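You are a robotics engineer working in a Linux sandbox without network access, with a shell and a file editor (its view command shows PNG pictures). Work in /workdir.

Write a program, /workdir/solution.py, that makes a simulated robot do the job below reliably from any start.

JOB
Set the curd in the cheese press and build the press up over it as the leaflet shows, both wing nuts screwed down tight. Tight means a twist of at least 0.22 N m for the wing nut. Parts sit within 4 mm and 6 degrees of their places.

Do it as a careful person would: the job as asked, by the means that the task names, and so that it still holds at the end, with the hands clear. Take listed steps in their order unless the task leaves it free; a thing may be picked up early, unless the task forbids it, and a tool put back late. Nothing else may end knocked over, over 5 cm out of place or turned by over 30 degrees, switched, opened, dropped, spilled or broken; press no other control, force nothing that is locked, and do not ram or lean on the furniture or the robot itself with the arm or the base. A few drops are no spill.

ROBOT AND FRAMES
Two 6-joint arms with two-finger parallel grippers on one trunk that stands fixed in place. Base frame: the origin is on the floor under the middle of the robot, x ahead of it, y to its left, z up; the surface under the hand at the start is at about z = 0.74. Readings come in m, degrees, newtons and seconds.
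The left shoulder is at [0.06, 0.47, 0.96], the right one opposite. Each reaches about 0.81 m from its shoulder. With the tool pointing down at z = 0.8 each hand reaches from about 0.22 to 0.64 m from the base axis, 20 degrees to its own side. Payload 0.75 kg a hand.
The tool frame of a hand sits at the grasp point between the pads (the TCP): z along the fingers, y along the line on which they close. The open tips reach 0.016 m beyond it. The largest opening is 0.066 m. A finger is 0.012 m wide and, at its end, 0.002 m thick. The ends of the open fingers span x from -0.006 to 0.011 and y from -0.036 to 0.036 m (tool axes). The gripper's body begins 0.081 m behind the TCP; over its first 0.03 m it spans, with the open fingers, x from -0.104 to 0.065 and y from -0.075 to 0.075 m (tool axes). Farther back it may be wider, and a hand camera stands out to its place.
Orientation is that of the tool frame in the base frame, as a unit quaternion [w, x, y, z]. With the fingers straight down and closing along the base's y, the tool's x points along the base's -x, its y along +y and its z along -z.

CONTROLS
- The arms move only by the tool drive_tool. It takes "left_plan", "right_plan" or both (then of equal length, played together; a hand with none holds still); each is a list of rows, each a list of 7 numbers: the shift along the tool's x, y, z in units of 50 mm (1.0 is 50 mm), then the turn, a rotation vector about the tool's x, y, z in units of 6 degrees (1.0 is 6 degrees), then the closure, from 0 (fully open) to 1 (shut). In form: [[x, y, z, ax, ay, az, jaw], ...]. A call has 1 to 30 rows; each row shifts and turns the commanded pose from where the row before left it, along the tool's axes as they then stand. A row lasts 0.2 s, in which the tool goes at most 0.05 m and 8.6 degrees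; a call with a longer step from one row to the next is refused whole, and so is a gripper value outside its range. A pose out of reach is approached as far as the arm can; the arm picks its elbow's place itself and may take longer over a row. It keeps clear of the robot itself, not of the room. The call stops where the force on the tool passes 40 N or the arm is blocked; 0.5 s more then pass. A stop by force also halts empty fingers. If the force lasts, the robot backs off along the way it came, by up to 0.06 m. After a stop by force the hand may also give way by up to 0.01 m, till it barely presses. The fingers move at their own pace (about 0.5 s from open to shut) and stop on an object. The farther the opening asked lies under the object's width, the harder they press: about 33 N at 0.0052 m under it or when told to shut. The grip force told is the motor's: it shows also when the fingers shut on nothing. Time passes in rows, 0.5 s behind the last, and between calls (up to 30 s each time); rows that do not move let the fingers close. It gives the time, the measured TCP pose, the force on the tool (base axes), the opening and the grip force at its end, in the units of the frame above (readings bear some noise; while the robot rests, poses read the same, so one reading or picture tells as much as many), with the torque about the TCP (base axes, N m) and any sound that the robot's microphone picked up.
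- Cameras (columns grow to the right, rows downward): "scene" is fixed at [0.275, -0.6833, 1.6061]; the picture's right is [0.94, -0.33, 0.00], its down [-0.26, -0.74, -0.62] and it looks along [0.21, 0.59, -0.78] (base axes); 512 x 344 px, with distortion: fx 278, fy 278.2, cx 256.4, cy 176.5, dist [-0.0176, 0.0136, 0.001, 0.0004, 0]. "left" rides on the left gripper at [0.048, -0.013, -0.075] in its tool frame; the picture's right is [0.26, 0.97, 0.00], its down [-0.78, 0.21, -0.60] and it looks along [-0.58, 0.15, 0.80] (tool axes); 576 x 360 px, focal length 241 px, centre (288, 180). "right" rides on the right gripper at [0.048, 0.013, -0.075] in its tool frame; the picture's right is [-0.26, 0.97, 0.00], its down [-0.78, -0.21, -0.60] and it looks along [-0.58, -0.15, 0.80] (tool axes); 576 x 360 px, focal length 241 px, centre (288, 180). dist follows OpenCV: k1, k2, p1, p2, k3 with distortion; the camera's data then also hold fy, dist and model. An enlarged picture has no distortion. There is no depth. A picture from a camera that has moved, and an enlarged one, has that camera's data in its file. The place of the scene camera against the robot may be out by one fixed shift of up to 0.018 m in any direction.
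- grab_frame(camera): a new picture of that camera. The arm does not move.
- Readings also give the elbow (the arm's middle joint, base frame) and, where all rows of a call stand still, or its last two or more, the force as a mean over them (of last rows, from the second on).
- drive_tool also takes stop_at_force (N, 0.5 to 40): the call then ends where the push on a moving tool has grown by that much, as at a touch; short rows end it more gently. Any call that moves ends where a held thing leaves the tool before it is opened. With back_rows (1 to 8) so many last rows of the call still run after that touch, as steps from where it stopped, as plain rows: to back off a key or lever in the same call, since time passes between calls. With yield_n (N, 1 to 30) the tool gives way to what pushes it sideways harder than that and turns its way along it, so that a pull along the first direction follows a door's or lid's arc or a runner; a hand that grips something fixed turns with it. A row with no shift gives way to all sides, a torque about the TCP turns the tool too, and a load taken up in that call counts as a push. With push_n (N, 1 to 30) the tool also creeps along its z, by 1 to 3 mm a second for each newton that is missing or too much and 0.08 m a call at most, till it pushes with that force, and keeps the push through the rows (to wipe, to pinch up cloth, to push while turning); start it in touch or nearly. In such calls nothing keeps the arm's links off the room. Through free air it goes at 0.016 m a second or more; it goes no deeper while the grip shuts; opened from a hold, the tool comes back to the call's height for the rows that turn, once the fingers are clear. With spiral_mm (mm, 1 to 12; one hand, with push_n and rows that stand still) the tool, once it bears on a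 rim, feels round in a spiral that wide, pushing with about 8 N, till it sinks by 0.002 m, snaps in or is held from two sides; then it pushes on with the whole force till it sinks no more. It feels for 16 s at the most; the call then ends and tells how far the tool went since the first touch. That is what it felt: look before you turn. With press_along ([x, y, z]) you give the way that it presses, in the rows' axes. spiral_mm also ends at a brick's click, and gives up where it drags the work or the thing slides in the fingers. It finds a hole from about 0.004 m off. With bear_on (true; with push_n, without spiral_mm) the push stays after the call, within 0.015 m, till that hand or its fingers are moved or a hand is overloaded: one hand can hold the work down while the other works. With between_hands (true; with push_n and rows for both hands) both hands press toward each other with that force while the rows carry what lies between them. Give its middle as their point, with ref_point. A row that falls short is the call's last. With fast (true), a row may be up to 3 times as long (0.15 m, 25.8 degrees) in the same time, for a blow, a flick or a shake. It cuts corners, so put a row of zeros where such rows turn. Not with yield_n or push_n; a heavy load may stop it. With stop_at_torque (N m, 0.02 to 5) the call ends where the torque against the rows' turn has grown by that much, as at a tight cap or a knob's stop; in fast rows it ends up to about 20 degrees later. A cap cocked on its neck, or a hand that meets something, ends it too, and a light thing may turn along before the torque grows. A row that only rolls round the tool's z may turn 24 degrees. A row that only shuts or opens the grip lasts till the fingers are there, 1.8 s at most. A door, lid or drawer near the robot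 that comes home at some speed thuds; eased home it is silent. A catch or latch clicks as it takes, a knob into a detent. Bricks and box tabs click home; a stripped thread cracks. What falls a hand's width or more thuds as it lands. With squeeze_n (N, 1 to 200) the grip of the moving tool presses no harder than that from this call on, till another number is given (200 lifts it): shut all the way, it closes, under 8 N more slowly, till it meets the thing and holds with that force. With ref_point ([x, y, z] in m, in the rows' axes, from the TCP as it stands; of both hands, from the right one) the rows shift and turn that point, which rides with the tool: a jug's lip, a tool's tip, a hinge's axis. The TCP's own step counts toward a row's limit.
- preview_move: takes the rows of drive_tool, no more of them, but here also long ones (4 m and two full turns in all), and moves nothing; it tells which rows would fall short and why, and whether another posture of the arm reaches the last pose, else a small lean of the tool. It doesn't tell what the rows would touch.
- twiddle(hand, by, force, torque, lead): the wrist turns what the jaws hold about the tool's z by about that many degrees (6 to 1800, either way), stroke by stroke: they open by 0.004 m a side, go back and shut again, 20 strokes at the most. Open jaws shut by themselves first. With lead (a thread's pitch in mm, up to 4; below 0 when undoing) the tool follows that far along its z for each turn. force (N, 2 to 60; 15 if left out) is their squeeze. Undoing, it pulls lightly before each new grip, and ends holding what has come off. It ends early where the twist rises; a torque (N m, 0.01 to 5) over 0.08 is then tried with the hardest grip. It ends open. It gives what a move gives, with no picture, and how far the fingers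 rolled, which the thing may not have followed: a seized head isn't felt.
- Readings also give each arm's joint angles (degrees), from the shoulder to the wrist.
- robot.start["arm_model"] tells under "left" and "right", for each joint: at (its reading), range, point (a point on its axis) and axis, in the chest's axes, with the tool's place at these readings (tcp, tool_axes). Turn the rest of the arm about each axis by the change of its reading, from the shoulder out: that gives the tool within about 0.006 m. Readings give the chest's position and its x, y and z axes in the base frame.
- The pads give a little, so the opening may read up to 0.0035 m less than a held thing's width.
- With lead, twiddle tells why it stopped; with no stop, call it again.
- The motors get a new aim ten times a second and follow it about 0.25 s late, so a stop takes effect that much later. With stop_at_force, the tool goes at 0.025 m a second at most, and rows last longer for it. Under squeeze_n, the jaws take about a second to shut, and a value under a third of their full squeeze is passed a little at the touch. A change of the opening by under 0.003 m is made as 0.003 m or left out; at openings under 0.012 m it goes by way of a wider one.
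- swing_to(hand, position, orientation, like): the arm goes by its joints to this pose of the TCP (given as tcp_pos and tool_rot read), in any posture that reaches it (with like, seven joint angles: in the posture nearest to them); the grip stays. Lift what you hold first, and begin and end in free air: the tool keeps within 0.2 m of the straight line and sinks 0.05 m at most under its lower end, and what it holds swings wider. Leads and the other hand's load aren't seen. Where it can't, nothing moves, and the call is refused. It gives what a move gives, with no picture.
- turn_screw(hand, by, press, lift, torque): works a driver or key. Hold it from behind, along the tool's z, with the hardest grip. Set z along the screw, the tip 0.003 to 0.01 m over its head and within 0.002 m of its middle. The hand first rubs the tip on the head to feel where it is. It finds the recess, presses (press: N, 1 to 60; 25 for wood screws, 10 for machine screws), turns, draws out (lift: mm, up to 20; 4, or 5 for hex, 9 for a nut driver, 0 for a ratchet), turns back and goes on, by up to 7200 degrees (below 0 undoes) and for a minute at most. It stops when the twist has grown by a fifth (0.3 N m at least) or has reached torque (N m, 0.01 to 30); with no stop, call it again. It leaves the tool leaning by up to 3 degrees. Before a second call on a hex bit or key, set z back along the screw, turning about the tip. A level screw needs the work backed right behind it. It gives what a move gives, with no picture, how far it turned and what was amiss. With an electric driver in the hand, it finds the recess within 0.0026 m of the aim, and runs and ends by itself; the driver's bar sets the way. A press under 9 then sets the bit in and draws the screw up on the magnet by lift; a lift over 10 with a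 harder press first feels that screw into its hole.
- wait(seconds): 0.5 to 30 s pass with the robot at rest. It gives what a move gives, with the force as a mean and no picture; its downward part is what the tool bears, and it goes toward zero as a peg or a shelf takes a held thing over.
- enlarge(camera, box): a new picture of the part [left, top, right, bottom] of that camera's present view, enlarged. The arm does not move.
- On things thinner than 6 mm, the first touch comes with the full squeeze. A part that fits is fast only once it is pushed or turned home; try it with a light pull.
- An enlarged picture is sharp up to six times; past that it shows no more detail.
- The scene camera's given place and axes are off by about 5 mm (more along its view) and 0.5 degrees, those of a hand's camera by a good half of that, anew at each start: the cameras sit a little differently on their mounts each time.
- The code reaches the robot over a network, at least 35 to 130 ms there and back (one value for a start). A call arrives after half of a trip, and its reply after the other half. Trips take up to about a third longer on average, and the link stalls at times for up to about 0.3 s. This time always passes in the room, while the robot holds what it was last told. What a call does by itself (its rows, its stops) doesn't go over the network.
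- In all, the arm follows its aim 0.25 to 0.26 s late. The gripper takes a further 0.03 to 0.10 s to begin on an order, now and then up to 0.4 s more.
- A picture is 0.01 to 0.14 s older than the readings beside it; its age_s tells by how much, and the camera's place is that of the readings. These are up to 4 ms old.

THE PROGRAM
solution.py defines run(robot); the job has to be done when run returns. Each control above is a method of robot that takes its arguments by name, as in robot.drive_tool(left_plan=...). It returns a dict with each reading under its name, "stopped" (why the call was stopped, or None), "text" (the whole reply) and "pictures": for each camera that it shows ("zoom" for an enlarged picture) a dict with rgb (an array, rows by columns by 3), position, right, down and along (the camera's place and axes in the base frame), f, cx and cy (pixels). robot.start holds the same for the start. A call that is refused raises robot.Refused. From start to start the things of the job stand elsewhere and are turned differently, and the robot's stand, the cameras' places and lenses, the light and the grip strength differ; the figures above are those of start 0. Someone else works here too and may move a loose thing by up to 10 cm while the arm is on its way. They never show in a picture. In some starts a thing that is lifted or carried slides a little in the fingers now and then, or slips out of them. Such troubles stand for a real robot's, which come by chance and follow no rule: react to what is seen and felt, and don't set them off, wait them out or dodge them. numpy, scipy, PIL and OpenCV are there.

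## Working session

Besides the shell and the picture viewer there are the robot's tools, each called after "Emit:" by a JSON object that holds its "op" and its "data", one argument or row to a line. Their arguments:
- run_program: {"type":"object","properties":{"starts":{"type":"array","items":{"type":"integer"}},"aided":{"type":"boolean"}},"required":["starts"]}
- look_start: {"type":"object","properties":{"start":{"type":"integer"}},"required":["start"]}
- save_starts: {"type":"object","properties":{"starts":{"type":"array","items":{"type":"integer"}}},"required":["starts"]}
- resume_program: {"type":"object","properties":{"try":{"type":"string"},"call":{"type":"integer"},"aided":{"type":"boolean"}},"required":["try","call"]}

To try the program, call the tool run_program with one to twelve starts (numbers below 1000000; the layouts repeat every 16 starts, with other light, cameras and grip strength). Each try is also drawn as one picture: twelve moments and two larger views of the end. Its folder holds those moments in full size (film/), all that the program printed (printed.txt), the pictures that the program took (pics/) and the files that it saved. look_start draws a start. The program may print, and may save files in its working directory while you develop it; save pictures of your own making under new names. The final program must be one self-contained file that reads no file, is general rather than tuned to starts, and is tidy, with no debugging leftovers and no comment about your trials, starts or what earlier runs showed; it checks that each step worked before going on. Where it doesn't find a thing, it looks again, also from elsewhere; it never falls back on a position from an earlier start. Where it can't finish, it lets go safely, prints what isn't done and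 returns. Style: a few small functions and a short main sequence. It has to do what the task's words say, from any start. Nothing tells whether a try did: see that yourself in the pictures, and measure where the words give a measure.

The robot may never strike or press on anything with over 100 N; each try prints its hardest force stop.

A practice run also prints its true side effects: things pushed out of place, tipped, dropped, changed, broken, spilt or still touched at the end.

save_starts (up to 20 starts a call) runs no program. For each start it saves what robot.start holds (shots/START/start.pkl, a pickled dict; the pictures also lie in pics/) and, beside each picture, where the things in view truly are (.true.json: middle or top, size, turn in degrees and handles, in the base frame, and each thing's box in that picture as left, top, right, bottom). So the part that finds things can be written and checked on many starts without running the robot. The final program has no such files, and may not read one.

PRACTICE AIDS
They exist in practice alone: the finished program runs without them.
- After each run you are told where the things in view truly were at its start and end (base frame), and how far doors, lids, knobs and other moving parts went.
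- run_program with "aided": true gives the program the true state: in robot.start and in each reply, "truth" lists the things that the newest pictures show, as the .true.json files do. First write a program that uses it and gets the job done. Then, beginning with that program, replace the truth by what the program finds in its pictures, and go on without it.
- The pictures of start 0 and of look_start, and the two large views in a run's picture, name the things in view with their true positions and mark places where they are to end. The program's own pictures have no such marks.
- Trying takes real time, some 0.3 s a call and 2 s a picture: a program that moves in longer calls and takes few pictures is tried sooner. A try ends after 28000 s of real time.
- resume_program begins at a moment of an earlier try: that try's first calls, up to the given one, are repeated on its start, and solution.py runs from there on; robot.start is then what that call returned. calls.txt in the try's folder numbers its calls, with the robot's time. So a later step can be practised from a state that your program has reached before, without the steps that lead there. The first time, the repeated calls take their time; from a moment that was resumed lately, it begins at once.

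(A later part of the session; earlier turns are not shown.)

```bash
cd /workdir; cat src/g_plan.py src/h_move.py
```

```text
# ---------------------------------------------------------------- the scene, and ways through it

STAND = Thing("stand", np.eye(4), [box((-400, 178), (-700, 700), (0, 835)), *(Tube(85, 835, 1000, at=(60, y)) for y in (-470, 470))])
TABLE_END, BACK, LIFT, REGRIP = 0.635, 0.05, 0.035, 3
# How far back from a pose the hand needs room. As the arm is soft, its fingertips may come to rest on what a part lies on.
APPROACH, EXACTLY, NEARLY = (0.003, BACK / 2, BACK), (0,), (0.006,)


def arm_balls(arm, angles, openings, load=None):
    """For some postures: middles and radii of balls that fill the hand, the forearm and the hand's load."""
    balls, poses = hand_balls(arm.side), links(arm.shoulder, angles)
    if load:
        points = apply(load[1], outer_points(load[0].kind))
        balls = np.r_[balls, np.c_[points, np.zeros((len(points), 2))]]
    hand = balls[:, :3] + np.reshape(openings, (-1, 1, 1)) * balls[:, 4:] * Y
    hand = hand @ np.swapaxes(poses[5][:, :3, :3], 1, 2) + poses[5][:, None, :3, 3]
    forearm = poses[2][:, None, :3, 3] - np.linspace(0, FOREARM, 7)[:, None] * poses[2][:, None, :3, 2]
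    return np.concatenate([hand, forearm], 1), np.r_[balls[:, 3], [38 * MM] * 7]


def gaps(middles, radii, things):
    """For each set of balls, the least distance to the things, the robot's stand and the table's ends (0.05 m at most)."""
    gap = np.minimum(TABLE_END - abs(middles[..., 1]) - radii, 0.05)
    for thing in [STAND, *things]:
        local = apply(inverse(thing.pose), middles)
        low, high = bounds(thing.solids)
        near = ((local > low - 0.09) & (local < high + 0.09)).all(-1)
        for solid in thing.solids if near.any() else ():
            gap[near] = np.minimum(gap[near], solid.distance(local[near]) - np.broadcast_to(radii, gap.shape)[near])
    return gap.min(-1)


def strain(angles):
    """How awkward postures are: 0 for easy ones, infinite for those that will not do."""
    _, shoulder, elbow, roll, pitch, spin = np.moveaxis(angles, -1, 0)
    room = np.stack([shoulder + 60, 79 - shoulder, elbow - 14, 155 - elbow, 110 - abs(roll), pitch - 12, 122 - pitch,
                     168 - abs(spin)], -1)
    cost = (np.maximum(1 - room / 15, 0) ** 2).sum(-1) + np.maximum(1.5 - elbow / 28, 0) ** 2 + (abs(roll) + abs(spin) / 3) / 300
    return np.where(room.min(-1) > 0, cost, np.inf)


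def room(arm, angles, things):
    """For some postures: how far the arm and its load keep from the things and the arm's floor."""
    middles, radii = arm_balls(arm, angles, arm.opening, arm.load)
    things = without(things, arm.load and arm.load[0])
    return np.minimum(gaps(middles, radii, things), (middles[..., 2] - radii).min(-1) - arm.floor)


def route(arm, goal, things, margin):
    """Corners (joint angles) of a way to the goal that keeps the margin wherever its ends allow, or None."""
    def clear(start, end):
        path = in_steps(arm.shoulder, [start, end], 0.012)
        away = length(links(arm.shoulder, path)[-1][:, None, :3, 3] - ends[:, :3, 3])
        return (room(arm, path, things) > np.minimum((room_at_ends - 3 * MM + 0.15 * away).min(1), margin)).all()

    ends = links(arm.shoulder, np.array([arm.angles, goal]))[-1]
    room_at_ends = room(arm, np.array([arm.angles, goal]), things)
    shifts = [*np.outer(np.arange(0.04, 0.33, 0.04), Z), *CHANCE.uniform((-0.15, -0.15, 0), (0.1, 0.15, 0.35), (40, 3))]
    stops = angles_for(arm.shoulder, np.array([arm.rest, *(shift(*by) @ end for end in ends for by in shifts)]))
    stops[:, 2] = np.maximum(stops[:, 2], 16)
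    stops = np.r_[stops, (stops[0] + stops[1::3]) / 2]
    stops = np.r_[[arm.angles, goal], stops[np.isfinite(strain(stops)) & (room(arm, stops, things) > margin)]]
    costs, checked = length((stops[:, None] - stops) * [1, 1, 0.7, 0.3, 0.3, 0.1]) + 5, set()
    for _ in range(250):
        before, way = csgraph.dijkstra(costs, indices=0, return_predecessors=True)[1], [1]
        while way[0] > 0:
            way.insert(0, before[way[0]])
        if way[0] < 0:
            break
        blocked = next((leg for leg in zip(way, way[1:]) if leg not in checked and not clear(*stops[list(leg)])), None)
        if blocked is None:
            return stops[way[1:]]
        checked.update(itertools.takewhile(lambda leg: leg != blocked, zip(way, way[1:])))
        costs[blocked] = np.inf
    return None


# ---------------------------------------------------------------- grips

# The tool's pose in a part's frame, the part's width between the fingers, the opening to come with, and a drawback.
Grip = collections.namedtuple("Grip", "pose width opening drawback")


def leaning(point, depth, width, most, drawback=0.0, frame=np.eye(4)):
    """Grips that shut along the frame's y on a point that lies depth behind the tips (mm), at leans up to the most."""
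    return [Grip(shift(*np.array(point) * MM) @ frame @ turn(Y, 180 + lean) @ shift(-3.7 * MM, 0, (depth - 16) * MM),
                 width * MM, (width + (8 if width == 41 else 12)) * MM, drawback + (lean / 45) ** 2) for lean in range(-most, most + 1, 10)]


GRIPS = {"dish": [grip for y in (-68.2, 68.2) for grip in leaning((0, y, 16), 8, 3.7, 50)],
         "hoop": [grip for y in (-47, 47) for grip in leaning((0, y, 65), 9, 4, 50)],
         "follower": leaning((0, 0, 22), 6, 20, 40),
         "block": leaning((0, 0, 35), 9, 43, 60),
         "bar": [grip for x in (-50, -25, 0, 25, 50) for skew in (0, -10, 10)
                 for grip in leaning((x, 0, 10.5), 6, 34, 10 if skew else 50, abs(x) / 100 + abs(skew) / 5, turn(X, skew))],
         "spring": leaning((0, 0, 28), 7, 18, 90),
         "washer": [*leaning((0, 0, 1.5), 4, 26, 60), *leaning((0, 0, 1.5), 1.5, 26, 30, 1.5)],
         "nut": [*leaning((0, 0, 15.5), 4, 41, 140), *leaning((0, 0, 15.5), 1.5, 41, 140, 2),
                 *(grip for spin in (90, -90) for skew in (0, -25, 25)
                   for grip in leaning((5.5, 0, 5.5), 3.5, 11, 50, 2 + abs(skew) / 10, turn(X, skew) @ turn(Y, 90) @ turn(Z, spin)))]}


SPRING_FLIP = shift(0, 0, 40 * MM) @ turn(X, 180)


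def look_alikes(kind, pose):
    """The poses in which a part fills the same space. On its way down a rod, a nut may be turned any way."""
    fixed = kind == "bar" or kind == "nut" and pose[2, 3] < TABLE + 0.19
    spins = [turn(Z, angle) for angle in range(0, 360, 180 if fixed else 15)]
    flips = [np.eye(4)] + [SPRING_FLIP] * (kind == "spring")
    return np.array([pose @ flip @ spin for flip in flips for spin in spins])


def tool_costs(arm, tools, openings, backs, rise, things):
    """How awkward tool poses are, if the hand needs room at some distances back along its axis, and to go up by rise."""
    angles = angles_for(arm.shoulder, np.array([*(tools @ shift(0, 0, -back) for back in backs),
                                                *(shift(0, 0, rise * part) @ tools for part in (0.5, 1))]))
    costs = strain(angles).max(0) + np.where((np.ptp(angles, axis=0).max(-1) < 70) & (abs(tools[..., 2, 1]) < 0.6), 0, np.inf)
    fit = np.isfinite(costs)
    if fit.any():
        middles, radii = arm_balls(arm, angles[:, fit].reshape(-1, 6), np.tile(np.broadcast_to(openings, fit.shape)[fit], len(angles)))
        gap = gaps(middles, radii, things).reshape(len(angles), -1).min(0)
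        above = (middles[..., 2] - radii).min(-1)[:len(gap)] - TABLE
        costs[fit] += np.where((gap > 0.5 * MM) & (above > -1.5 * MM), 2 * np.exp(-abs(gap) / (5 * MM)), np.inf)
        costs[fit] += np.maximum(1 - above / MM, 0) + 5 * tools[fit][:, 2, 1] ** 2
    return costs


def holding_costs(arm, kind, pose, backs, rise, things, grips):
    """For each grip and each way to hold a part with it at the pose: how awkward that is, and the tool's pose."""
    tools = look_alikes(kind, pose) @ np.array([grip.pose for grip in grips])[:, None]
    return tool_costs(arm, tools, [[grip.opening] for grip in grips], backs, rise, things), tools


def resting_places(kind, things):
    """Poses on free spots of the table, where a part can be gripped anew."""
    spots = np.array(list(itertools.product(np.arange(0.24, 0.58, 0.02), np.arange(-0.5, 0.51, 0.02), [TABLE])))
    stances = [turn(Z, yaw) for yaw in range(0, 180, 30 if kind in ("bar", "nut") else 180)]
    stances += [lying(kind, yaw) for yaw in range(0, 360, 45) if kind in ("nut", "spring")]
    places = []
    for stance in stances:
        points = spots[:, None] + apply(stance, outer_points(kind)[::1 + len(outer_points(kind)) // 40])
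        free = spots[(gaps(points, 0, things) > 25 * MM) & (points[..., 0].min(1) > 0.22)]
        for home in [(0.3, 0), (0.36, -0.3), (0.36, 0.3), (0.3, 0), (0.3, 0), (0.5, -0.45)] * (1 if len(stances) > 1 else 3):
            if len(free):
                places.append(shift(*free[length(free[:, :2] - home).argmin()]) @ stance)
                free = free[length(free[:, :2] - places[-1][:2, 3]) > 0.06]
    return places


def lift_for(thing, things):
    """How far a part has to go straight up to be free of the press."""
    rises, press = np.arange(LIFT, 0.2, 0.01), [other for other in without(things, thing) if other.fitted]
    return rises[np.argmax(gaps(apply(thing.pose, outer_points(thing.kind)) + rises[:, None, None] * Z, 0, press) > 0.015)]


def costs_at(arms, kind, pose, backs, rise, things):
    """For each arm and grip: how awkward it is to hold a part at the pose."""
    return np.concatenate([holding_costs(arm, kind, pose, backs, rise, things, GRIPS[kind])[0].min(1) for arm in arms])


def next_move(arms, thing, goal, rise, things, tries=0):
    """The first of the easiest moves that bring a part to the goal: the arm, its grip and the stopover, if there is one.
    The more tries there have been, the more the choice is left to chance."""
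    kind, grips, others = thing.kind, GRIPS[thing.kind], without(things, thing)
    out_of_sight = [max(10 * np.sign(arm.shoulder[1]) * grip.pose[1, 3], 0) for arm in arms for grip in grips]
    drawbacks = np.tile([grip.drawback for grip in grips], len(arms)) + out_of_sight + CHANCE.uniform(0, tries / 3, len(out_of_sight))
    askew = np.tile([np.inf if abs(grip.pose[2, 1]) > 0.01 else 0 for grip in grips], len(arms))
    first = costs_at(arms, kind, thing.pose, APPROACH, lift_for(thing, things), things)
    places, costs = [goal], [costs_at(arms, kind, goal, EXACTLY, rise, others) + askew]
    if (first + drawbacks + costs[0]).min() > REGRIP + 2:
        places += resting_places(kind, others)
        costs += [costs_at(arms, kind, pose, APPROACH, LIFT, others) for pose in places[1:]]
    costs, to_go = np.array(costs), np.r_[0, np.full(len(places) - 1, np.inf)]
    for _ in range(3):
        to_go[1:] = (costs[1:] + drawbacks + (costs + to_go[:, None]).min(0)).min(1) + REGRIP + tries / 2
    totals = first + drawbacks + costs + to_go[:, None]
    if not np.isfinite(totals.min()):
        return None
    place, choice = np.unravel_index(totals.argmin(), totals.shape)
    return arms[choice // len(grips)], grips[choice % len(grips)], places[place] if place else None


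# ---------------------------------------------------------------- moving and looking

class Bench:
    """The arms and all that is known to stand on the table."""

    def __init__(self, robot):
        self.robot, self.arms, self.things, self.base = robot, [Arm(robot, side) for side in SHOULDERS], [], None
        self.tries = collections.Counter()

    def other(self, arm):
        return self.arms[1 - self.arms.index(arm)]

    def around(self, arm):
        return self.things + self.other(arm).body()

    def all(self, kind):
        return [thing for thing in self.things if thing.kind == kind]

    def keep_above(self, height):
        """Has the arms travel above whatever may stand unseen, up to this height over the table."""
        for arm in self.arms:
            arm.floor = TABLE + height

    def move_press(self, pose):
        """Notes a new pose of the base, and so of all that is fitted to it."""
        motion = on_table(pose) @ inverse(self.base.pose)
        for thing in self.things:
            if thing.fitted:
                thing.pose = motion @ thing.pose


def on_table(pose):
    return shift(*place_of(pose)[:2], TABLE) @ turn(Z, heading(pose))


def travel(bench, arm, poses):
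    """Takes the tool to the first of the poses that has a clear way, the slower the narrower that is. Gives that pose."""
    for pose, margin in itertools.product(poses, (0.03, 0.017, 0.009)):
        way = route(arm, angles_for(arm.shoulder, pose), bench.around(arm), margin)
        if way is not None:
            if not arm.drive(np.repeat(way, 2, axis=0), 1.2 * margin):
                raise Trouble(f"the {arm.side} arm was stopped on its way")
            return pose
    raise Trouble(f"the {arm.side} arm found no clear way")


def raise_hand(arm, rise):
    arm.drive(angles_for(arm.shoulder, np.array([shift(0, 0, part) @ arm.pose for part in np.linspace(0, rise, 6)[1:]])), 0.02)


def park(bench, arm):
    if length(place_of(arm.rest - arm.pose)) > 0.03:
        travel(bench, arm, [arm.rest])


def go(bench, arm, poses):
    """Travels when the other arm has made room."""
    park(bench, bench.other(arm))
    return travel(bench, arm, poses)


def vantages(arm, points, things, distances, slopes, count):
    """Tool poses, unlike each other, from which the camera sees most of the points past the things.
    It looks down on them from within the given distances and slopes (degrees)."""
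    tries = 4000
    slope, compass = np.radians(CHANCE.uniform((slopes[0], 0), (slopes[1], 360), (tries, 2))).T
    along = -np.c_[np.cos(slope) * np.cos(compass), np.cos(slope) * np.sin(compass), np.sin(slope)]
    right, away = unit(np.cross(along, CHANCE.normal(size=(tries, 3)))), CHANCE.uniform(*distances, tries)
    cameras = np.tile(np.eye(4), (tries, 1, 1))
    cameras[:, :3] = np.stack([right, np.cross(along, right), along, points.mean(0) - along * away[:, None]], -1)
    tools = cameras @ inverse(camera_mount(arm.side) @ turn(X, 14))
    angles = angles_for(arm.shoulder, tools)
    costs, chosen = strain(angles) + 2 * away + np.maximum(abs(angles[:, 0]) - 50, 0) / 15, []
    fit = np.flatnonzero(np.isfinite(costs))
    if len(fit):
        covered = screened(things, np.tile(points, (len(fit), 1)), np.repeat(cameras[fit, :3, 3], len(points), 0), MM)
        costs[fit] += np.where(room(arm, angles[fit], things) > 0.04, 6 * covered.reshape(len(fit), -1).mean(1), np.inf)
    while len(chosen) < count and np.isfinite(costs.min()):
        chosen.append(costs.argmin())
        costs += np.exp(-length((angles - angles[chosen[-1]]) / 120) ** 2) + 4 * np.exp(-2 * length(along - along[chosen[-1]]) ** 2)
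    return tools[chosen]


def nearest_arm(bench, point):
    return min(bench.arms, key=lambda arm: length(arm.shoulder - point))


def look(bench, arm, points):
    """An enlarged view of the points."""
    view = arm.view(points)
    view.screens += [STAND, *bench.around(arm)]
    return view


def views_of(bench, *things, margin=0.02):
    """Close views of each of the things from two sides. The first of them is seen best."""
    first, views = things[0], []
    arm, near = nearest_arm(bench, place_of(first.pose)), 0.16 + 0.5 * length(np.subtract(*bounds(first.solids)))
    tools = vantages(arm, points_on(first), without(bench.around(arm), first), (near, near + 0.25), (35, 85), 6)
    for side in (1, 0):
        go(bench, arm, tools[side::2])
        views += [look(bench, arm, corners_of(thing, margin)) for thing in things[::-1]]
    return views


# ---------------------------------------------------------------- taking and setting down

def tools_for(bench, arm, thing, pose, backs, rise, grip):
    """The easiest tool poses that have a part in the grip at the pose."""
    around = bench.things if pose is thing.pose else without(bench.things, thing)
    (costs,), (tools,) = holding_costs(arm, thing.kind, pose, backs, rise, around, [grip])
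    return tools[np.argsort(costs)[:min(np.isfinite(costs).sum(), 5)]]


def present_grip(arm):
    return Grip(inverse(arm.load[1]), arm.opening, arm.opening + 0.011, 0)


def carry(bench, arm, pose, depth, rise):
    """Brings the load to rise above a pose or a look-alike of it, in which it can go on down by the depth. Gives that pose."""
    thing, held = arm.load
    tools = tools_for(bench, arm, thing, shift(0, 0, -depth) @ pose, NEARLY, depth + rise, present_grip(arm))
    pose = shift(0, 0, -rise) @ go(bench, arm, shift(0, 0, depth + rise) @ tools) @ held
    if pose[2, 2] < -0.9:
        pose, thing.pose, arm.load = pose @ SPRING_FLIP, thing.pose @ SPRING_FLIP, (thing, held @ SPRING_FLIP)
    look_at_load(bench, arm, 1.5, (0, -10, 10))
    return pose


def take(bench, arm, thing, grip):
    """Grips a part, after a last look at it, and lifts it."""
    lift = lift_for(thing, bench.things)
    tools = tools_for(bench, arm, thing, thing.pose, APPROACH, lift, grip)
    arm.grip(grip.opening)
    tool = go(bench, arm, tools @ shift(0, 0, -BACK)) @ shift(0, 0, BACK)
    for back in (0.02, 0.012):
        score, pose = locate(thing, [thing.pose], [look(bench, arm, corners_of(thing, 0.012))], spread_of(3, 0.7, 0.5, 4))
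        if score < 0.35:
            raise lost(thing)
        if thing.kind not in ("bar", "nut"):
            pose = pose @ turn(Z, -step_between(np.eye(4), inverse(thing.pose) @ pose)[5])
        tool, thing.pose = pose @ inverse(thing.pose) @ tool, pose
        arm.settle(tool @ shift(0, 0, -back), 1.5 * MM)
    arm.glide([tool @ shift(0, 0, MM)], 0.006, learn=0)
    off = step_between(np.eye(4), inverse(tool) @ arm.pose) * [1, 0, 1, 0, 1, 0]
    arm.grip(0, squeeze_n=200)
    if abs(arm.opening - grip.width + 1.5 * MM) > 3.5 * MM:
        let_go(arm, grip.opening, LIFT)
        raise lost(thing, "was missed by the fingers")
    arm.load = thing, inverse(grip.pose @ nudged(np.eye(4), off))
    arm.glide([shift(0, 0, lift + 0.005) @ tool])


def let_go(arm, opening, rise):
    arm.load = None
    arm.grip(opening)
    raise_hand(arm, rise)


def set_down(bench, arm, pose):
    """Puts the load on the table."""
    thing, pose = arm.load[0], carry(bench, arm, pose, 0, LIFT)
    arm.settle(shift(0, 0, 6 * MM) @ pose @ inverse(arm.load[1]), 1.5 * MM)
    arm.glide([pose @ inverse(arm.load[1])], 0.003, learn=0)
    let_go(arm, present_grip(arm).opening, LIFT)
    thing.pose = pose


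def look_at_load(bench, arm, slip, swings=(0,)):
    """Measures how the part has shifted (by about slip, in mm), swung or slid down between the fingers. Gives its match."""
    thing, axes, pads = arm.load[0], arm.pose[:3, :3], arm.pose @ shift(0.0037, 0, 0.012)
    shifts, spins = axes * [slip, 0.4, slip] * MM, axes * [1, 5, 1]
    spread = np.block([[shifts, np.cross(np.radians(spins.T), place_of(thing.pose - pads)).T], [0 * spins, spins]])
    guesses = [shift(0, 0, -sunk * slip * MM) @ pads @ turn(Y, swing) @ inverse(pads) @ thing.pose
               for sunk in (0, 2.5, 5) for swing in swings]
    score, pose = locate(thing, guesses, [look(bench, arm, corners_of(thing, 0.01))], spread)
    if score > 0.25:
        thing.pose, arm.load = pose, (thing, inverse(arm.pose) @ pose)
    return score
```

```bash
cd /workdir; cat src/h_survey.py src/i_fit.py src/k_pull.py
```

```text
# ---------------------------------------------------------------- finding the things

COUNTS = {"board": 1, "dish": 1, "hoop": 1, "follower": 1, "bar": 2, "block": 1, "washer": 2, "spring": 2, "nut": 2}
LEAST_MATCH = collections.defaultdict(lambda: 0.5, base=0.35, leaflet=0.33, board=0.35, spring=0.3, nut=0.36)
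SUPPORTS = (0, 8, 16, PLATE_TOP)
TABLE_TOP = np.array([(0.14, -0.64), (0.78, 0.64)])
TILES = np.array([(x, y, TABLE) for y in np.arange(-0.5, 0.51, 0.2) for x in (0.28, 0.46, 0.63)])
TILE = np.array(list(itertools.product((-0.15, 0, 0.15), (-0.15, 0, 0.15), [0.03])))
PARTS_HEIGHT, TALLEST, ATTEMPTS = 0.08, 0.27, 8


def may_rest(thing, things):
    """Whether the thing is clear of the others, and lies on the table or on one of them."""
    points = apply(thing.pose, outer_points(thing.kind))
    underside = points[points[:, 2] < points[:, 2].min() + 3 * MM]
    underside = np.r_[underside, [underside.mean(0)]] - 4 * MM * Z
    borne = underside[:, 2].min() < TABLE + MM or gaps(underside, 0, things) < MM
    apart = all(length(middle_of(thing) - middle_of(other)) > 12 * MM for other in things)
    return borne and apart and gaps(points, 0, things) > -3.5 * MM


def pick_out(mosaic, kind, things, count):
    """What may be things of the kind, beside the known ones, with their matches: the best first."""
    heights, found = SUPPORTS if kind in COUNTS and kind != "board" else [0], []
    for family in stances(kind):
        poses = [pose for height in heights for pose in mosaic.candidates(SHAPES[kind], shift(0, 0, height * MM) @ family, 150)]
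        guesses = (Thing(kind, pose) for _, pose in best(poses, len(poses)))
        for thing in itertools.islice((guess for guess in guesses if may_rest(guess, things)), count):
            shares, views = zip(*best([(view.shows(points_on(thing)).mean(), view) for view in mosaic.views], 4))
            score, thing.pose = locate(thing, [thing.pose], views, spread_of(mosaic.pitch / MM, 1, 3, 5), 2)
            found.append((score * min(shares[0] / 0.7, 1) * may_rest(thing, things), thing))
    return best(found, count)


def examine(bench, thing):
    """Measures a thing from close up, and searches round it in case it lies otherwise. Tells whether it is there."""
    size = length(np.subtract(*bounds(thing.solids)))
    others = [other for other in without(bench.things, thing) if not (thing.fitted and other.fitted)]
    views = [view.of(thing) for view in views_of(bench, thing, margin=0.02 + 0.05 * size)]
    mosaic = Mosaic(views, corners_of(thing, 0.04 + 0.2 * size), max(1.2 * MM, size / 150))
    fits = [(score, other.pose) for score, other in pick_out(mosaic, thing.kind, others, 5)]
    fits.append(locate(thing, [thing.pose], views, spread_of(4, 2, 5, 6)))
    score, pose = max(fits, key=lambda fit: fit[0] - 3 * max(length(place_of(fit[1] - thing.pose)) - size, 0))
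    if score < LEAST_MATCH[thing.kind]:
        return False
    if thing is bench.base:
        bench.move_press(pose if abs(step_between(thing.pose, pose)[5]) < 90 else pose @ turn(Z, 180))
    else:
        thing.pose = on_table(pose) if thing.kind == "board" else pose
    return True


def overviews(bench):
    """Views of the whole table: the scene camera's, then the hands' from high above."""
    picture = bench.robot.grab_frame(camera="scene")["pictures"]["scene"]
    camera, points = np.eye(4), np.array(list(itertools.product((0.25, 0.5, 0.8), (-0.5, 0, 0.3), [TABLE + 0.1])))
    camera[:3] = np.transpose([picture[name] for name in ("right", "down", "along", "position")])
    view = enlarged(bench.robot, "scene", camera, picture["f"], np.array(picture["rgb"].shape[1::-1]), points)
    view.screens = [STAND, *bench.arms[0].body(), *bench.arms[1].body()]
    yield view
    for arm in 3 * bench.arms:
        go(bench, arm, vantages(arm, points, [], (0.45, 0.7), (40, 85), 3))
        yield look(bench, arm, points)


def spot_leaflet(view):
    """The score and the pose with which the four sides of the leaflet's face best suit a view."""
    face = SHAPES["leaflet"][0].corners[[0, 3, 5, 2]]
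    points = np.linspace(face, np.roll(face, 1, 0), 18, axis=1)
    spots = np.array(list(itertools.product(np.arange(0.45, 0.95, 0.008), np.arange(-0.6, 0.6, 0.008), [TABLE])))
    seen = view.shows(view.eye + 0.9 * view.ray(np.stack(np.meshgrid(*map(np.arange, view.size)), -1)), 4).astype(np.float32)
    fits, blur = [], 0.005 * view.focal / length(view.eye - spots.mean(0))
    for stance in (turn(Z, yaw) for yaw in range(-120, -59, 2)):
        pixels = view.project(spots[:, None, None] + apply(stance, points))
        scores = view.agreement(pixels, unit(pixels[:, :, -1:] - pixels[:, :, :1])[..., ::-1] * [1, -1], blur) * sample(seen, pixels)
        scores = np.sqrt(np.maximum(scores.mean(-1), 0)).mean(-1) ** 2
        fits.append((scores.max(), shift(*spots[scores.argmax()]) @ stance))
    return best(fits)[0]


def find_tall_things(bench):
    """Finds the press's base and the leaflet."""
    for view in overviews(bench):
        bases = [(score, thing.pose) for score, thing in pick_out(Mosaic([view], TABLE_TOP, 5 * MM), "base", [], 12)]
        for kind, fits in (("base", bases), ("leaflet", [spot_leaflet(view)])):
            if not bench.all(kind):
                bench.things += [Thing(kind, on_table(pose)) for score, pose in fits[:1] if score > LEAST_MATCH[kind]]
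        if len(bench.things) == 2:
            bench.base = bench.all("base")[0]
            bench.base.fitted = True
            bench.all("leaflet")[0].pose[0, 3] -= 0.025
            return
    raise Trouble("the press's base or the leaflet is not to be found")


def measure_leaflet(bench):
    """Measures the leaflet from close up. Till then it is taken to stand somewhat nearer than it seemed."""
    leaflet = bench.all("leaflet")[0]
    views = [view.of(leaflet) for view in views_of(bench, leaflet, margin=0.06)]
    score, pose = best(map(spot_leaflet, views))[0]
    if score > LEAST_MATCH["leaflet"] and length(place_of(pose - leaflet.pose)) < 0.1:
        leaflet.pose = on_table(locate(leaflet, [pose], views, spread_of(5, 0.1, 0.01, 1))[1])


def missing(bench):
    return [kind for kind, count in COUNTS.items() if len(bench.all(kind)) < count]


def tile_view(bench, spot):
    arm = nearest_arm(bench, spot)
    go(bench, arm, vantages(arm, spot + TILE, bench.around(arm), (0.3, 0.45), (50, 90), 3))
    return look(bench, arm, spot + TILE)


def survey(bench, *rounds):
    """Looks at rounds of spots on the table until all parts are found, and confirms each find from close up."""
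    views, refuted = [], []
    bench.keep_above(PARTS_HEIGHT)
    for spots in filter(len, rounds):
        if not missing(bench):
            break
        views += [tile_view(bench, spot) for spot in spots]
        mosaic = Mosaic(views, TABLE_TOP, 2 * MM)
        for kind in missing(bench):
            fits = [thing for score, thing in pick_out(mosaic, kind, bench.things, 14) if score > 0.75 * LEAST_MATCH[kind]]
            for thing in fits[:6]:
                spot = points_on(thing).mean(0)
                tried = any(kind == other and length(spot - place) < 0.015 for other, place in refuted)
                if kind in missing(bench) and not tried and may_rest(thing, bench.things):
                    if examine(bench, thing) and may_rest(thing, bench.things):
                        bench.things.append(thing)
                        for view in views:
                            view.screens.append(thing)
                    else:
                        refuted.append((kind, spot))
    if missing(bench):
        raise Trouble(f"a {missing(bench)[0]} is not to be found")
    bench.keep_above(0)


def measure_arm(bench, arm):
    """Calibrates an arm and its camera on its own fingers and on the press's base."""
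    base, count = bench.base, 0
    for opening in (0.04, 0.05, 0.066):
        arm.grip(opening)
        view = arm.view(apply(arm.pose, np.array(list(itertools.product((-15, 15), (-50, 50), (-10, 30)))) * MM))
        score, pose, knowledge = sight_fingers(view, arm.pose, arm.opening)
        if score > 0.35:
            note_sighting(arm, view, pose, knowledge, False)
    for tool in vantages(arm, points_on(base), bench.around(arm), (0.27, 0.45), (35, 85), 16):
        if count < 10:
            go(bench, arm, [tool, arm.pose])
            view = look(bench, arm, corners_of(base, 0.04 if count < 2 else 0.01)).of(base)
            score, pose, knowledge = sight_base(view, base.pose, 7 if count < 3 else 3)
            if score > 0.48:
                note_sighting(arm, view, pose, knowledge, True)
                base.pose, count = calibrate([other for other in bench.arms if other.sightings], base.pose), count + 1
    if count < 5:
        raise Trouble(f"the {arm.side} camera does not find the base")


# ---------------------------------------------------------------- building the press

# A part's place on the base (mm): along the rods' line, the height of its foot, how much higher that may be,
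# and the height at which it meets its guide. The rods thicken at the ledge, where parts may catch.
Step = collections.namedtuple("Step", "kind x foot slack entry guide")
STEPS = [Step("dish", 0, 26, 3, 35, "base"), Step("hoop", 0, 30, 2.5, 35, "dish"), Step("follower", 0, 78, 4, 105, "hoop"),
         Step("block", 0, 92, 4, 110, "follower"), Step("bar", 0, 137, 8, ROD_TOP, "base"),
         *(Step("spring", x, 155, 8, ROD_TOP, "base") for x in (ROD_X, -ROD_X)), Step("bar", 0, 195, 6, ROD_TOP, "base"),
         *(Step("washer", x, 213, 6, ROD_TOP, "base") for x in (ROD_X, -ROD_X)),
         *(Step("nut", x, 223, 4, ROD_TOP, "base") for x in (ROD_X, -ROD_X))]
HOVER, PECK, LEDGE = 20, 7, 206
LEEWAY = np.array([1.5 * MM, 1.5 * MM, 0, 0, 0, 0.8])


def at_height(bench, step, height):
    """The part's pose on its way to its place, with its foot at the height (mm)."""
    spot = apply(bench.all(step.guide)[0].pose, step.x * MM * X)
    return shift(*spot[:2], TABLE + height * MM) @ turn(Z, heading(bench.base.pose))


def safely_in(step):
    """The height (mm) from which a part finds its place by itself."""
    return max(step.foot, LEDGE - PECK if step.foot < LEDGE < step.entry else step.entry - 10)


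def foot_height(thing):
    """How high (mm) the highest point of an upright part's foot is."""
    low, high = bounds(thing.solids)
    middle = (low + high) / 2
    return (apply(thing.pose, middle)[2] - middle[2] + length(thing.pose[2, :2] * high[:2]) - TABLE) / MM


def peepholes(bench, arm, points):
    """Two choices of tool poses, near the present one, from which the camera looks down on the points past the load."""
    (thing, held), across = arm.load, (0, -0.02, 0.02, -0.04, 0.04, -0.07, 0.07)
    poses = np.array([shift(*by) @ arm.pose for by in itertools.product(across, across, (0, 0.02, 0.045))])
    angles, sights = angles_for(arm.shoulder, poses), unit((poses @ camera_mount(arm.side))[:, :3, 3] - points.mean(0))
    costs = 0.2 * strain(angles) + np.where(room(arm, angles, bench.things) > 0.01, 0, np.inf)
    costs += 6 * length(poses[:, :3, 3] - place_of(arm.pose)) - sights[:, 2]
    for index, pose in enumerate(poses):
        camera = pose @ camera_mount(arm.side)
        eye, local = place_of(camera), apply(inverse(camera), points)
        seen = (abs(FOCAL * local[:, :2]) < 0.45 * FRAME * local[:, 2:]).all(1)
        seen &= ~hidden(thing.solids, pose @ held, points, eye, 3 * MM) & ~hidden(fingers(arm.opening), pose, points, eye, 3 * MM)
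        costs[index] -= 3 * seen.mean()
    apart = 2 * np.exp(-(length(sights - sights[costs.argmin()]) / 0.45) ** 2)
    return [poses[np.argsort(choice)[:min(np.isfinite(costs).sum(), 3)]] for choice in (costs + apart, costs)]


def find_mouth(bench, arm, step):
    """Brings the load over its guide and looks at that. Gives the part's pose where it is to meet the guide."""
    thing, guide, views = arm.load[0], bench.all(step.guide)[0], []
    mouth = carry(bench, arm, at_height(bench, step, step.entry), (step.entry - safely_in(step)) * MM, HOVER * MM)
    points = apply(guide.pose, outer_points(guide.kind))
    points = points[gaps(points[:, None], 0, [Thing(thing.kind, mouth)]) < 0.022]
    points = points[gaps(points[:, None], 0, without(without(bench.things, guide), thing)) > 0]
    for tools in peepholes(bench, arm, points):
        go(bench, arm, tools)
        views.append(look(bench, arm, np.r_[points + 8 * MM, points - 8 * MM]))
    score, pose = locate(guide, [guide.pose], views, spread_of(2, 1.5, 0.01, 0.01 if step.x else 0.3))
    if score < 0.25:
        raise Trouble(f"the {guide.kind} is not where it was")
    mouth = pose @ inverse(guide.pose) @ mouth
    go(bench, arm, [shift(0, 0, HOVER * MM) @ mouth @ inverse(arm.load[1])])
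    if look_at_load(bench, arm, 1) < 0.25:
        raise Trouble(f"the {thing.kind} is not to be seen in the hand")
    return mouth


def holding_at(arm, pose):
    """The tool's pose that has the load at the pose; at the end of the arm's reach, with the load leaning a little."""
    axis = unit(np.cross(place_of(pose) - arm.shoulder, Z))
    tools = np.array([nudged(pose, np.r_[0, 0, 0, lean * axis]) @ inverse(arm.load[1]) for lean in range(12)])
    return tools[np.minimum(angles_for(arm.shoulder, tools)[:, 2], 15).argmax()]


def seat(bench, arm, step, mouth):
    """Works the load down its guide, pecking where it catches, as far as the hand has room."""
    def tool_at(height):
        return holding_at(arm, nudged(shift(0, 0, (height - step.entry) * MM) @ mouth, lead + stray))

    thing, lead, height = arm.load[0], np.zeros(6), step.entry + 4
    others, bias = without(bench.things, thing), (place_of(mouth)[2] - TABLE) / MM - step.entry
    for peck in range(30):
        stray = CHANCE.normal(0, min(0.07 * peck, 0.6) * LEEWAY)
        if height > step.entry:
            arm.settle(tool_at(height))
        else:
            arm.glide([tool_at(height)], 0.003, learn=0)
        target = height
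        while height < target + PECK - 2:
            target = max(min(height, step.entry) - PECK * (1 + (step.entry > LEDGE > height + 3)), step.foot - 3)
            if height < safely_in(step) + 3 and np.isinf(tool_costs(arm, tool_at(target)[None], present_grip(arm).opening, EXACTLY, 0, others)):
                return
            if not arm.glide([tool_at(target)], 0.003, learn=0):
                raise Trouble(f"the {thing.kind} is stuck")
            look_at_load(bench, arm, 0.5)
            height, off = foot_height(thing) - bias, step_between(mouth, thing.pose) * (LEEWAY > 0)
            if height < step.foot + step.slack + 0.1 * peck:
                return
            if height < step.entry - 4:
                mouth = nudged(mouth, off - np.clip(off, -LEEWAY, LEEWAY))
        lead, height = np.clip(lead - 0.4 * (off - stray), -LEEWAY, LEEWAY), height + 4
    raise Trouble(f"the {thing.kind} did not go in")


def sight_on_press(bench, thing, guesses):
    """Measures the press anew, and a part on it."""
    views, before = views_of(bench, thing, bench.base), bench.base.pose
    score, pose = locate(bench.base, [before], views[::2], spread_of(3, 1, 0.01, 1.5))
    if score < 0.25:
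        raise Trouble("the base is not where it was")
    score, seen = locate(thing, pose @ inverse(before) @ guesses, views[1::2], spread_of(1.5, 2, 2, 6))
    bench.move_press(pose)
    if score < 0.3:
        raise lost(thing, "is not to be seen on the press")
    thing.pose = on_table(pose) @ inverse(pose) @ seen


def check_seat(bench, thing, step):
    """Makes sure that a part that has been let go sits in its place."""
    heights = np.r_[np.arange(step.foot, foot_height(thing) + 5, 8), foot_height(thing)]
    over = at_height(bench, step, 0) @ turn(Z, heading(thing.pose) - heading(bench.base.pose))
    thing.pose = shift(0, 0, step.foot * MM) @ over
    sight_on_press(bench, thing, np.array([shift(0, 0, height * MM) @ over for height in heights]))
    off = place_of(thing.pose - at_height(bench, step, step.foot))
    if foot_height(thing) > step.foot + step.slack + 0.5 or length(off[:2]) > 4 * MM:
        raise Trouble(f"the {thing.kind} does not sit in its place")
    thing.pose = shift(*off[:2], step.foot * MM) @ at_height(bench, step, 0) @ turn(Z, heading(thing.pose) - heading(bench.base.pose))
    thing.fitted = True


def plan_step(bench, step):
    """The part to take for a step, the arm and the grip for it, and where to put it first; None if into its place."""
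    goal, across = at_height(bench, step, safely_in(step)), at_height(bench, step._replace(x=-step.x), safely_in(step))
    loose = [thing for thing in bench.all(step.kind) if not thing.fitted]
    for thing in sorted(loose, key=lambda thing: length(place_of(thing.pose - goal)) - 0.9 * length(place_of(thing.pose - across))):
        move = next_move(bench.arms, thing, goal, (step.entry - safely_in(step) + HOVER) * MM, bench.things, bench.tries[step])
        if move:
            bench.tries[step] += 1
            return thing, *move
    for thing in loose:
        thing.lost = True
    raise Trouble(f"no hand can take a {step.kind} to its place")


def fit_part(bench, step):
    """Takes a part to its place on the press, by way of the table if the grip has to change."""
    for _ in range(5):
        thing, arm, grip, stopover = plan_step(bench, step)
        take(bench, arm, thing, grip)
        if stopover is None:
            mouth = find_mouth(bench, arm, step)
            try:
                seat(bench, arm, step, mouth)
            except Trouble:
                if arm.load:
                    raise
            thing.lost = False
            let_go(arm, grip.opening, max(step.entry + HOVER - foot_height(thing), HOVER) * MM)
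            return check_seat(bench, thing, step)
        set_down(bench, arm, stopover)
        if not examine(bench, thing):
            raise lost(thing)
    raise Trouble(f"the {step.kind} does not come to lie so that it can be taken to its place")


# ---------------------------------------------------------------- bringing the press within reach

# Pulled by one rod, the base follows like a trailer whose axle lies TRAIL behind that rod.
TRAIL, EASY_REACH, MOST_REACH = 0.267, 0.545, 0.59


def farther_rod(base):
    """How far the remoter rod stands from the shoulder that is nearest to it."""
    rods = apply(base, np.outer((ROD_X, -ROD_X), MM * X))
    return max(min(length((rod - shoulder)[:2]) for shoulder in SHOULDERS.values()) for rod in rods)


def trailed(base, end, way):
    """The base's poses while the rod at one end (1 or -1) is pulled along the way."""
    poses = [base]
    for _ in range(12):
        rod, axle = apply(poses[-1], np.outer((ROD_X * MM, ROD_X * MM - TRAIL), end * X))
        along = unit(rod + way / 12 - axle)
        poses.append(shift(*rod + way / 12 - ROD_X * MM * along) @ turn(Z, math.degrees(math.atan2(*end * along[1::-1]))))
    return poses


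def rod_grip(bench, end, poses):
    """The arm and the tool's pose with which the rod is most easily pulled as the base goes through the poses; or None."""
    rods, choices = [apply(pose, np.array([end * ROD_X, 0, 62]) * MM) for pose in poses], []
    for arm in bench.arms:
        tools = np.array([turn(Z, bearing(arm, rods[0]) + swing) @ turn(Y, 180 - lean) @ shift(-3.7 * MM, 0, -5 * MM)
                          for swing in range(-45, 46, 15) for lean in (45, 55, 65)])
        costs = np.zeros(len(tools))
        for rod, pose in zip(rods, poses):
            motion = pose @ inverse(poses[0])
            things = [Thing(thing.kind, motion @ thing.pose) if thing.fitted else thing for thing in bench.things]
            costs += tool_costs(arm, shift(*rod) @ tools, 0.036, APPROACH, 0, things)
        choices += [(-cost, arm, shift(*rods[0]) @ tool) for cost, tool in zip(costs, tools) if np.isfinite(cost)]
    return best(choices)[0][1:] if choices else None


def plan_pull(bench):
    """The best clear pull that leaves both rods within easy reach: the rod's end, its way, the arm and its pose."""
    def awkward(base):
        return abs(base[1, 3]) + 10 * max(farther_rod(base) - EASY_REACH + 0.02, 0)

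    loose, pulls = [thing for thing in bench.things if not thing.fitted], []
    plate = outer_points("base")[outer_points("base")[:, 2] < 0.03]
    for end, compass, far in itertools.product((1, -1), range(0, 360, 10), np.arange(0.03, 0.3, 0.015)):
        way = apply(turn(Z, compass), far * X)
        poses = trailed(bench.base.pose, end, way)
        gain = awkward(bench.base.pose) - awkward(poses[-1]) - 0.3 * far
        if farther_rod(poses[-1]) < EASY_REACH and gain > 0.04:
            pulls.append((gain, end, way, poses))
    for _, end, way, poses in best(pulls, len(pulls)):
        gap = gaps(np.array([apply(pose, plate) for pose in poses]), 0, loose)
        grip = gap.min() > min(gap[0] - 2 * MM, 0.015) and rod_grip(bench, end, poses[::3])
        if grip:
            return end, way, *grip
    return None


def pull_press(bench, end, way, arm, tool):
    """Pulls a rod along the way, making up for what the arm gives, and measures where the press has got to."""
    arm.grip(0.036)
    go(bench, arm, [tool @ shift(0, 0, -BACK)])
    arm.settle(tool @ shift(0, 0, -0.02), 2 * MM)
    arm.glide([tool], 0.006, learn=0)
    arm.grip(0, squeeze_n=200)
    if arm.glide([shift(*way) @ tool], 0.006, learn=0):
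        arm.glide([shift(*2 * way - place_of(arm.pose - tool)) @ tool], 0.006, learn=0)
    arm.glide([arm.pose], learn=0)
    bench.move_press(trailed(bench.base.pose, end, place_of(arm.pose - tool) * [1, 1, 0])[-1])
    arm.grip(0.05)
    arm.glide([arm.pose @ shift(0, 0, -BACK)])
    if not examine(bench, bench.base):
        raise Trouble("the base is not where it was")


def bring_within_reach(bench):
    """If a rod is too far off for screwing, pulls the press nearer as soon as there is room for that."""
    if farther_rod(bench.base.pose) > MOST_REACH:
        for pull in itertools.islice(iter(lambda: plan_pull(bench), None), 4):
            pull_press(bench, *pull)
```

```bash
cd /workdir; grep -v '^  o[0-9]' runs/030_start1/log.txt | cut -c1-170 | sed -n 1,140p; tail -20 runs/030_start1/printed.txt
```

```text
PLAN nut [ 426. -499.   15.] tilt 91 yaw 68 right lean 80 [12.  0. 14.] final call 968
TROUBLE the nut was missed by the fingers call 984 in ['persist', 'fit_part', 'take', 'lost']
  examined base True [388. -68.   0.] tilt 0 yaw 94 moved [-0.  0. -0.] call 989
  examined nut True [ 436. -494.    9.] tilt 91 yaw -134 moved [-0. -0.  1.] call 997
SURVEY errors leaflet ?, board ?, nut 15 call 997 t 1231
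PLAN nut [ 436. -494.    9.] tilt 91 yaw -134 right lean 90 [12.  0. 12.] final call 997
  mouth [ 0.5  -0.07 -0.2 ] q [ 16.  48.  76.  80. 106.  56.]
  sink 232.0 [ 0.83  0.95  1.65  1.   -0.05] F [-2.7 -1.3  8.9] m 0.50 o13 call 1019
  sink 226.7 [ 0.32  1.19  0.07  0.03 -0.16] F [ 0.1 -1.2  2.4] m 0.56 o14 call 1022
  sighted nut foot 223.5 [-95.4  -0.3 223.4] tilt 0.6 o18
  TRUTH [0.392, -0.069] -86.0 washer[94, -1, 213]/0 nut[94, -1, 223]/0 nut[-95, 0, 223]/0 t 1288
  sighted nut foot 223.1 [ 94.4   1.4 223.1] tilt 0.1 o22
  stroke left 4 from z 223.6 yaw 79 False F [-3.6  5.6 -2.6] call 1048
  stroke left 4 from z 223.7 yaw 144 False F [-2.7  5.  -3.2] call 1057
  stroke left 4 from z 224.3 yaw 144 False F [ 0.4 -2.4 -0.9] call 1065
  stroke left 4 from z 224.1 yaw 144 False F [-6.2  9.6 -5.1] call 1073
  stroke left 4 from z 224.0 yaw 148 False F [ 1.4 -1.7 -0.2] call 1081
  stroke left 4 from z 223.5 yaw 149 False F [-4.3  6.2 -3.1] call 1089
  stroke left 4 from z 223.1 yaw 146 False F [ 2.5 -3.4 -1.3] call 1098
  stroke left 4 from z 222.5 yaw 148 False F [-2.   5.4 -2.7] call 1107
  stroke left 4 from z 222.0 yaw 147 False F [-4.2  6.3 -4. ] call 1115
  stroke left 4 from z 221.4 yaw 150 False F [ 0.7 -1.3  0.8] call 1123
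  stroke left 4 from z 221.0 yaw 147 False F [-1.8  2.5 -1.6] call 1131
  stroke left 4 from z 220.4 yaw 148 False F [-0.1  1.2 -1.1] call 1139
  stroke left 4 from z 220.0 yaw 148 False F [ 2.4 -2.8 -0.4] call 1147
  stroke left 4 from z 219.4 yaw 148 False F [ 3.1 -4.1  3. ] call 1157
  stroke left 4 from z 218.8 yaw 144 False F [ 5.8 -7.8  2.3] call 1165
  stroke left 4 from z 217.9 yaw 149 False F [-6.3  8.6 -4.4] call 1173
  stroke left 4 from z 217.5 yaw 146 False F [-6.6  7.5 -4. ] call 1185
  stroke left 4 from z 217.2 yaw 150 False F [-5.9  9.9 -3.5] call 1193
  STOPPED call 1198 stopped in row 20 (left hand): the torque grew by the amount asked; the commanded pose is 
  twist True [ 0.1  -0.19  0.98] went 0.4
  stroke left 4 from z 216.7 yaw 150 True F [  9.6 -14.4   3.4] call 1202
  sighted nut foot 224.9 [-94.6   0.7 224.6] tilt 1.8 o46
  stroke right 0 from z 224.7 yaw -57 False F [1.3 2.3 0.5] call 1222
  stroke right 0 from z 225.0 yaw -120 False F [1.5 1.6 0.7] call 1230
  stroke right 0 from z 225.5 yaw -120 False F [1.3 0.9 1.2] call 1238
  stroke right 0 from z 225.5 yaw -120 False F [-5.6 -4.3 -2.9] call 1246
  stroke right 0 from z 225.8 yaw -122 False F [3.3 4.2 0.9] call 1254
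  stroke right 0 from z 225.9 yaw -120 False F [ 0.1 -0.1 -1. ] call 1264
  stroke right 0 from z 226.0 yaw -118 False F [ 3.1  1.2 -0.7] call 1272
  stroke right 0 from z 226.4 yaw -120 False F [6.7 4.7 2.5] call 1280
  stroke right 0 from z 226.6 yaw -121 False F [2.5 3.2 1.1] call 1288
  stroke right 0 from z 226.8 yaw -120 False F [3.2 3.3 1.6] call 1296
  stroke right 0 from z 226.8 yaw -125 False F [ 1.2  2.  -0.3] call 1304
  stroke right 0 from z 227.2 yaw -119 False F [ 3.2  2.6 -0.2] call 1312
  stroke right 0 from z 227.2 yaw -116 False F [2.1 1.4 0.2] call 1320
  stroke right 0 from z 227.2 yaw -122 False F [5.9 6.1 1.7] call 1328
  stroke right 0 from z 227.1 yaw -116 False F [-1.3 -2.1 -2. ] call 1337
  stroke right 0 from z 227.0 yaw -121 False F [2.8 3.2 0.6] call 1347
  stroke right 0 from z 227.2 yaw -120 False F [5.1 4.2 1.3] call 1355
  stroke right 0 from z 226.9 yaw -114 False F [5.8 5.2 1.2] call 1364
  stroke right 0 from z 227.1 yaw -120 False F [7.8 7.7 1.6] call 1372
  stroke right 0 from z 227.1 yaw -118 False F [-0.6 -0.9 -1.3] call 1380
  stroke right 0 from z 227.1 yaw -122 False F [6.9 5.7 2.6] call 1388
  stroke right 0 from z 227.2 yaw -120 False F [1.5 1.4 0.9] call 1396
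  stroke right 0 from z 226.9 yaw -113 False F [ 0.1 -0.4 -0.6] call 1405
  stroke right 0 from z 226.8 yaw -116 False F [ 4.6  3.  -0.3] call 1413
  stroke right 0 from z 227.3 yaw -121 False F [3.8 3.3 1.2] call 1422
  stroke right 0 from z 227.2 yaw -117 False F [-5.9 -4.7 -3.1] call 1431
  stroke right 0 from z 227.2 yaw -123 False F [ 2.2  2.1 -0.5] call 1439
  stroke right 0 from z 227.2 yaw -123 False F [ 2.   1.8 -0.9] call 1447
  stroke right 0 from z 227.4 yaw -119 False F [-3.  -1.7 -2.6] call 1456
  stroke right 0 from z 227.3 yaw -122 False F [ 3.   2.4 -1.3] call 1464
TROUBLE a nut did not go down tight call 1465 in ['run', 'persist', 'screw_down']
  examined base True [389. -68.  -0.] tilt 0 yaw 94 moved [ 0.  0. -0.] call 1471
SURVEY errors leaflet 28, board 1 call 1471 t 4240
  sighted nut foot 225.5 [-95.1   0.8 225.1] tilt 2.1 o83
  stroke right 0 from z 225.9 yaw -118 False F [ 2.1  1.2 -0.7] call 1487
  stroke right 0 from z 225.7 yaw -126 False F [4.9 4.8 1.3] call 1495
  stroke right 0 from z 225.7 yaw -119 False F [-1.3 -0.8 -0.9] call 1503
  stroke right 0 from z 225.9 yaw -120 False F [-0.9 -1.5 -1.6] call 1511
  stroke right 0 from z 226.3 yaw -120 False F [2.9 2.6 2. ] call 1519
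  stroke right 0 from z 226.7 yaw -120 False F [-4.8 -3.3 -3. ] call 1528
  stroke right 0 from z 226.9 yaw -119 False F [6.7 5.4 1.1] call 1536
  stroke right 0 from z 226.9 yaw -116 False F [4.1 5.2 0.6] call 1546
  stroke right 0 from z 227.1 yaw -120 False F [4.6 5.2 2. ] call 1554
  stroke right 0 from z 227.0 yaw -121 False F [-2.  -1.8 -2.1] call 1562
  stroke right 0 from z 227.2 yaw -123 False F [2.5 3.  1.1] call 1570
  stroke right 0 from z 227.5 yaw -120 False F [2.4 3.1 1. ] call 1578
  stroke right 0 from z 227.5 yaw -119 False F [1.  2.6 0.6] call 1586
  stroke right 0 from z 227.4 yaw -118 False F [5.9 4.8 1.2] call 1594
  stroke right 0 from z 227.6 yaw -121 False F [-0.9 -0.8 -0.3] call 1602
  stroke right 0 from z 227.1 yaw -114 False F [-1.8 -1.4 -2. ] call 1612
  stroke right 0 from z 227.2 yaw -117 False F [4.4 4.9 0.1] call 1620
  stroke right 0 from z 227.3 yaw -112 False F [1.4 1.8 0.4] call 1628
  stroke right 0 from z 227.2 yaw -118 False F [5.8 6.  1. ] call 1636
  stroke right 0 from z 226.6 yaw -112 False F [ 0.4  0.5 -1.1] call 1644
  STOPPED call 1649 stopped in row 11 (right hand): the torque grew by the amount asked; the commanded pose is
  twist False [ 0.05 -0.36  0.4 ] went 3.4
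  stroke right 0 from z 226.0 yaw -111 False F [-8.  -7.2 -3.3] call 1659
  STOPPED call 1664 stopped in row 10 (right hand): the torque grew by the amount asked; the commanded pose is
  twist False [-0.13  0.04  0.38] went 4.5
  STOPPED call 1673 stopped in row 2 (right hand): the held thing left the tool; the commanded pose is now the
  stroke right 0 from z 224.2 yaw 65 False F [1.  1.5 0.4] call 1674
  STOPPED call 1680 stopped in row 10 (right hand): the torque grew by the amount asked; the commanded pose is
  twist False [ 0.07 -0.15  0.37] went 7.5
  STOPPED call 1689 stopped in row 2 (right hand): the held thing left the tool; the commanded pose is now the
  stroke right 0 from z 224.3 yaw 60 False F [1.3 0.6 0.2] call 1690
  STOPPED call 1695 stopped in row 11 (right hand): the torque grew by the amount asked; the commanded pose is
  twist False [ 0.12 -0.02  0.39] went 5.5
  STOPPED call 1704 stopped in row 2 (right hand): the held thing left the tool; the commanded pose is now the
  stroke right 0 from z 225.0 yaw 53 False F [-3.5 -3.5 -1.5] call 1705
  STOPPED call 1710 stopped in row 11 (right hand): the torque grew by the amount asked; the commanded pose is
  twist False [ 0.12 -0.15  0.4 ] went 5.4
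  STOPPED call 1719 stopped in row 2 (right hand): the held thing left the tool; the commanded pose is now the
  stroke right 0 from z 225.0 yaw 47 False F [-5.4 -4.7 -2.2] call 1720
  STOPPED call 1725 stopped in row 12 (right hand): the torque grew by the amount asked; the commanded pose is
  twist False [0.11 0.2  0.37] went 2.8
  stroke right 0 from z 225.2 yaw 42 False F [ 3.   5.3 -0.3] call 1735
  STOPPED call 1743 stopped in row 18 (right hand): the torque grew by the amount asked; the commanded pose is
  twist False [0.11 0.09 0.38] went 10.7
  stroke right 0 from z 225.0 yaw 38 False F [-1.4 -1.6  0.1] call 1753
  STOPPED call 1759 stopped in row 11 (right hand): the torque grew by the amount asked; the commanded pose is
  twist False [0.15 0.18 0.42] went 8.3
  stroke right 0 from z 225.4 yaw 15 False F [4.1 3.7 0.3] call 1769
  STOPPED call 1774 stopped in row 11 (right hand): the torque grew by the amount asked; the commanded pose is
  twist False [-0.02  0.04  0.4 ] went 4.9
  STOPPED call 1783 stopped in row 2 (right hand): the held thing left the tool; the commanded pose is now the
  stroke right 0 from z 225.4 yaw 7 False F [0.7 1.  0.7] call 1784
  STOPPED call 1789 stopped in row 12 (right hand): the torque grew by the amount asked; the commanded pose is
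  twist False [-0.16  0.03  0.44] went 3.2
  stroke right 0 from z 225.4 yaw 4 False F [6.4 6.1 1.9] call 1799
TROUBLE a nut did not go down tight call 1800 in ['run', 'persist', 'screw_down']
  examined base True [389. -68.   0.] tilt 0 yaw 94 moved [ 0. -0.  0.] call 1806
SURVEY errors leaflet 28, board 1 call 1806 t 5835
  sighted nut foot 222.8 [-94.9   0.1 222.7] tilt 0.7 o120
  STOPPED call 1821 stopped in row 11 (right hand): the torque grew by the amount asked; the commanded pose is
  twist False [-0.08  0.12  0.41] went 6.2
  STOPPED call 1830 stopped in row 2 (right hand): the held thing left the tool; the commanded pose is now the
  stroke right 0 from z 223.5 yaw -1 False F [-2.3 -2.5 -1.5] call 1831
  STOPPED call 1838 stopped in row 13 (right hand): the torque grew by the amount asked; the commanded pose is
  twist False [-0.04  0.19  0.44] went 6.2
  STOPPED call 1847 stopped in row 2 (right hand): the held thing left the tool; the commanded pose is now the
  stroke right 0 from z 224.4 yaw -5 False F [-2.3 -1.9 -1.5] call 1848
  STOPPED call 1854 stopped in row 13 (right hand): the torque grew by the amount asked; the commanded pose is
  twist False [ 0.15 -0.02  0.28] went 3.4
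  STOPPED call 1863 stopped in row 2 (right hand): the held thing left the tool; the commanded pose is now the
  stroke right 0 from z 224.6 yaw -11 False F [ 0.9 -0.1  0. ] call 1864
  STOPPED call 1869 stopped in row 15 (right hand): the torque grew by the amount asked; the commanded pose is
```

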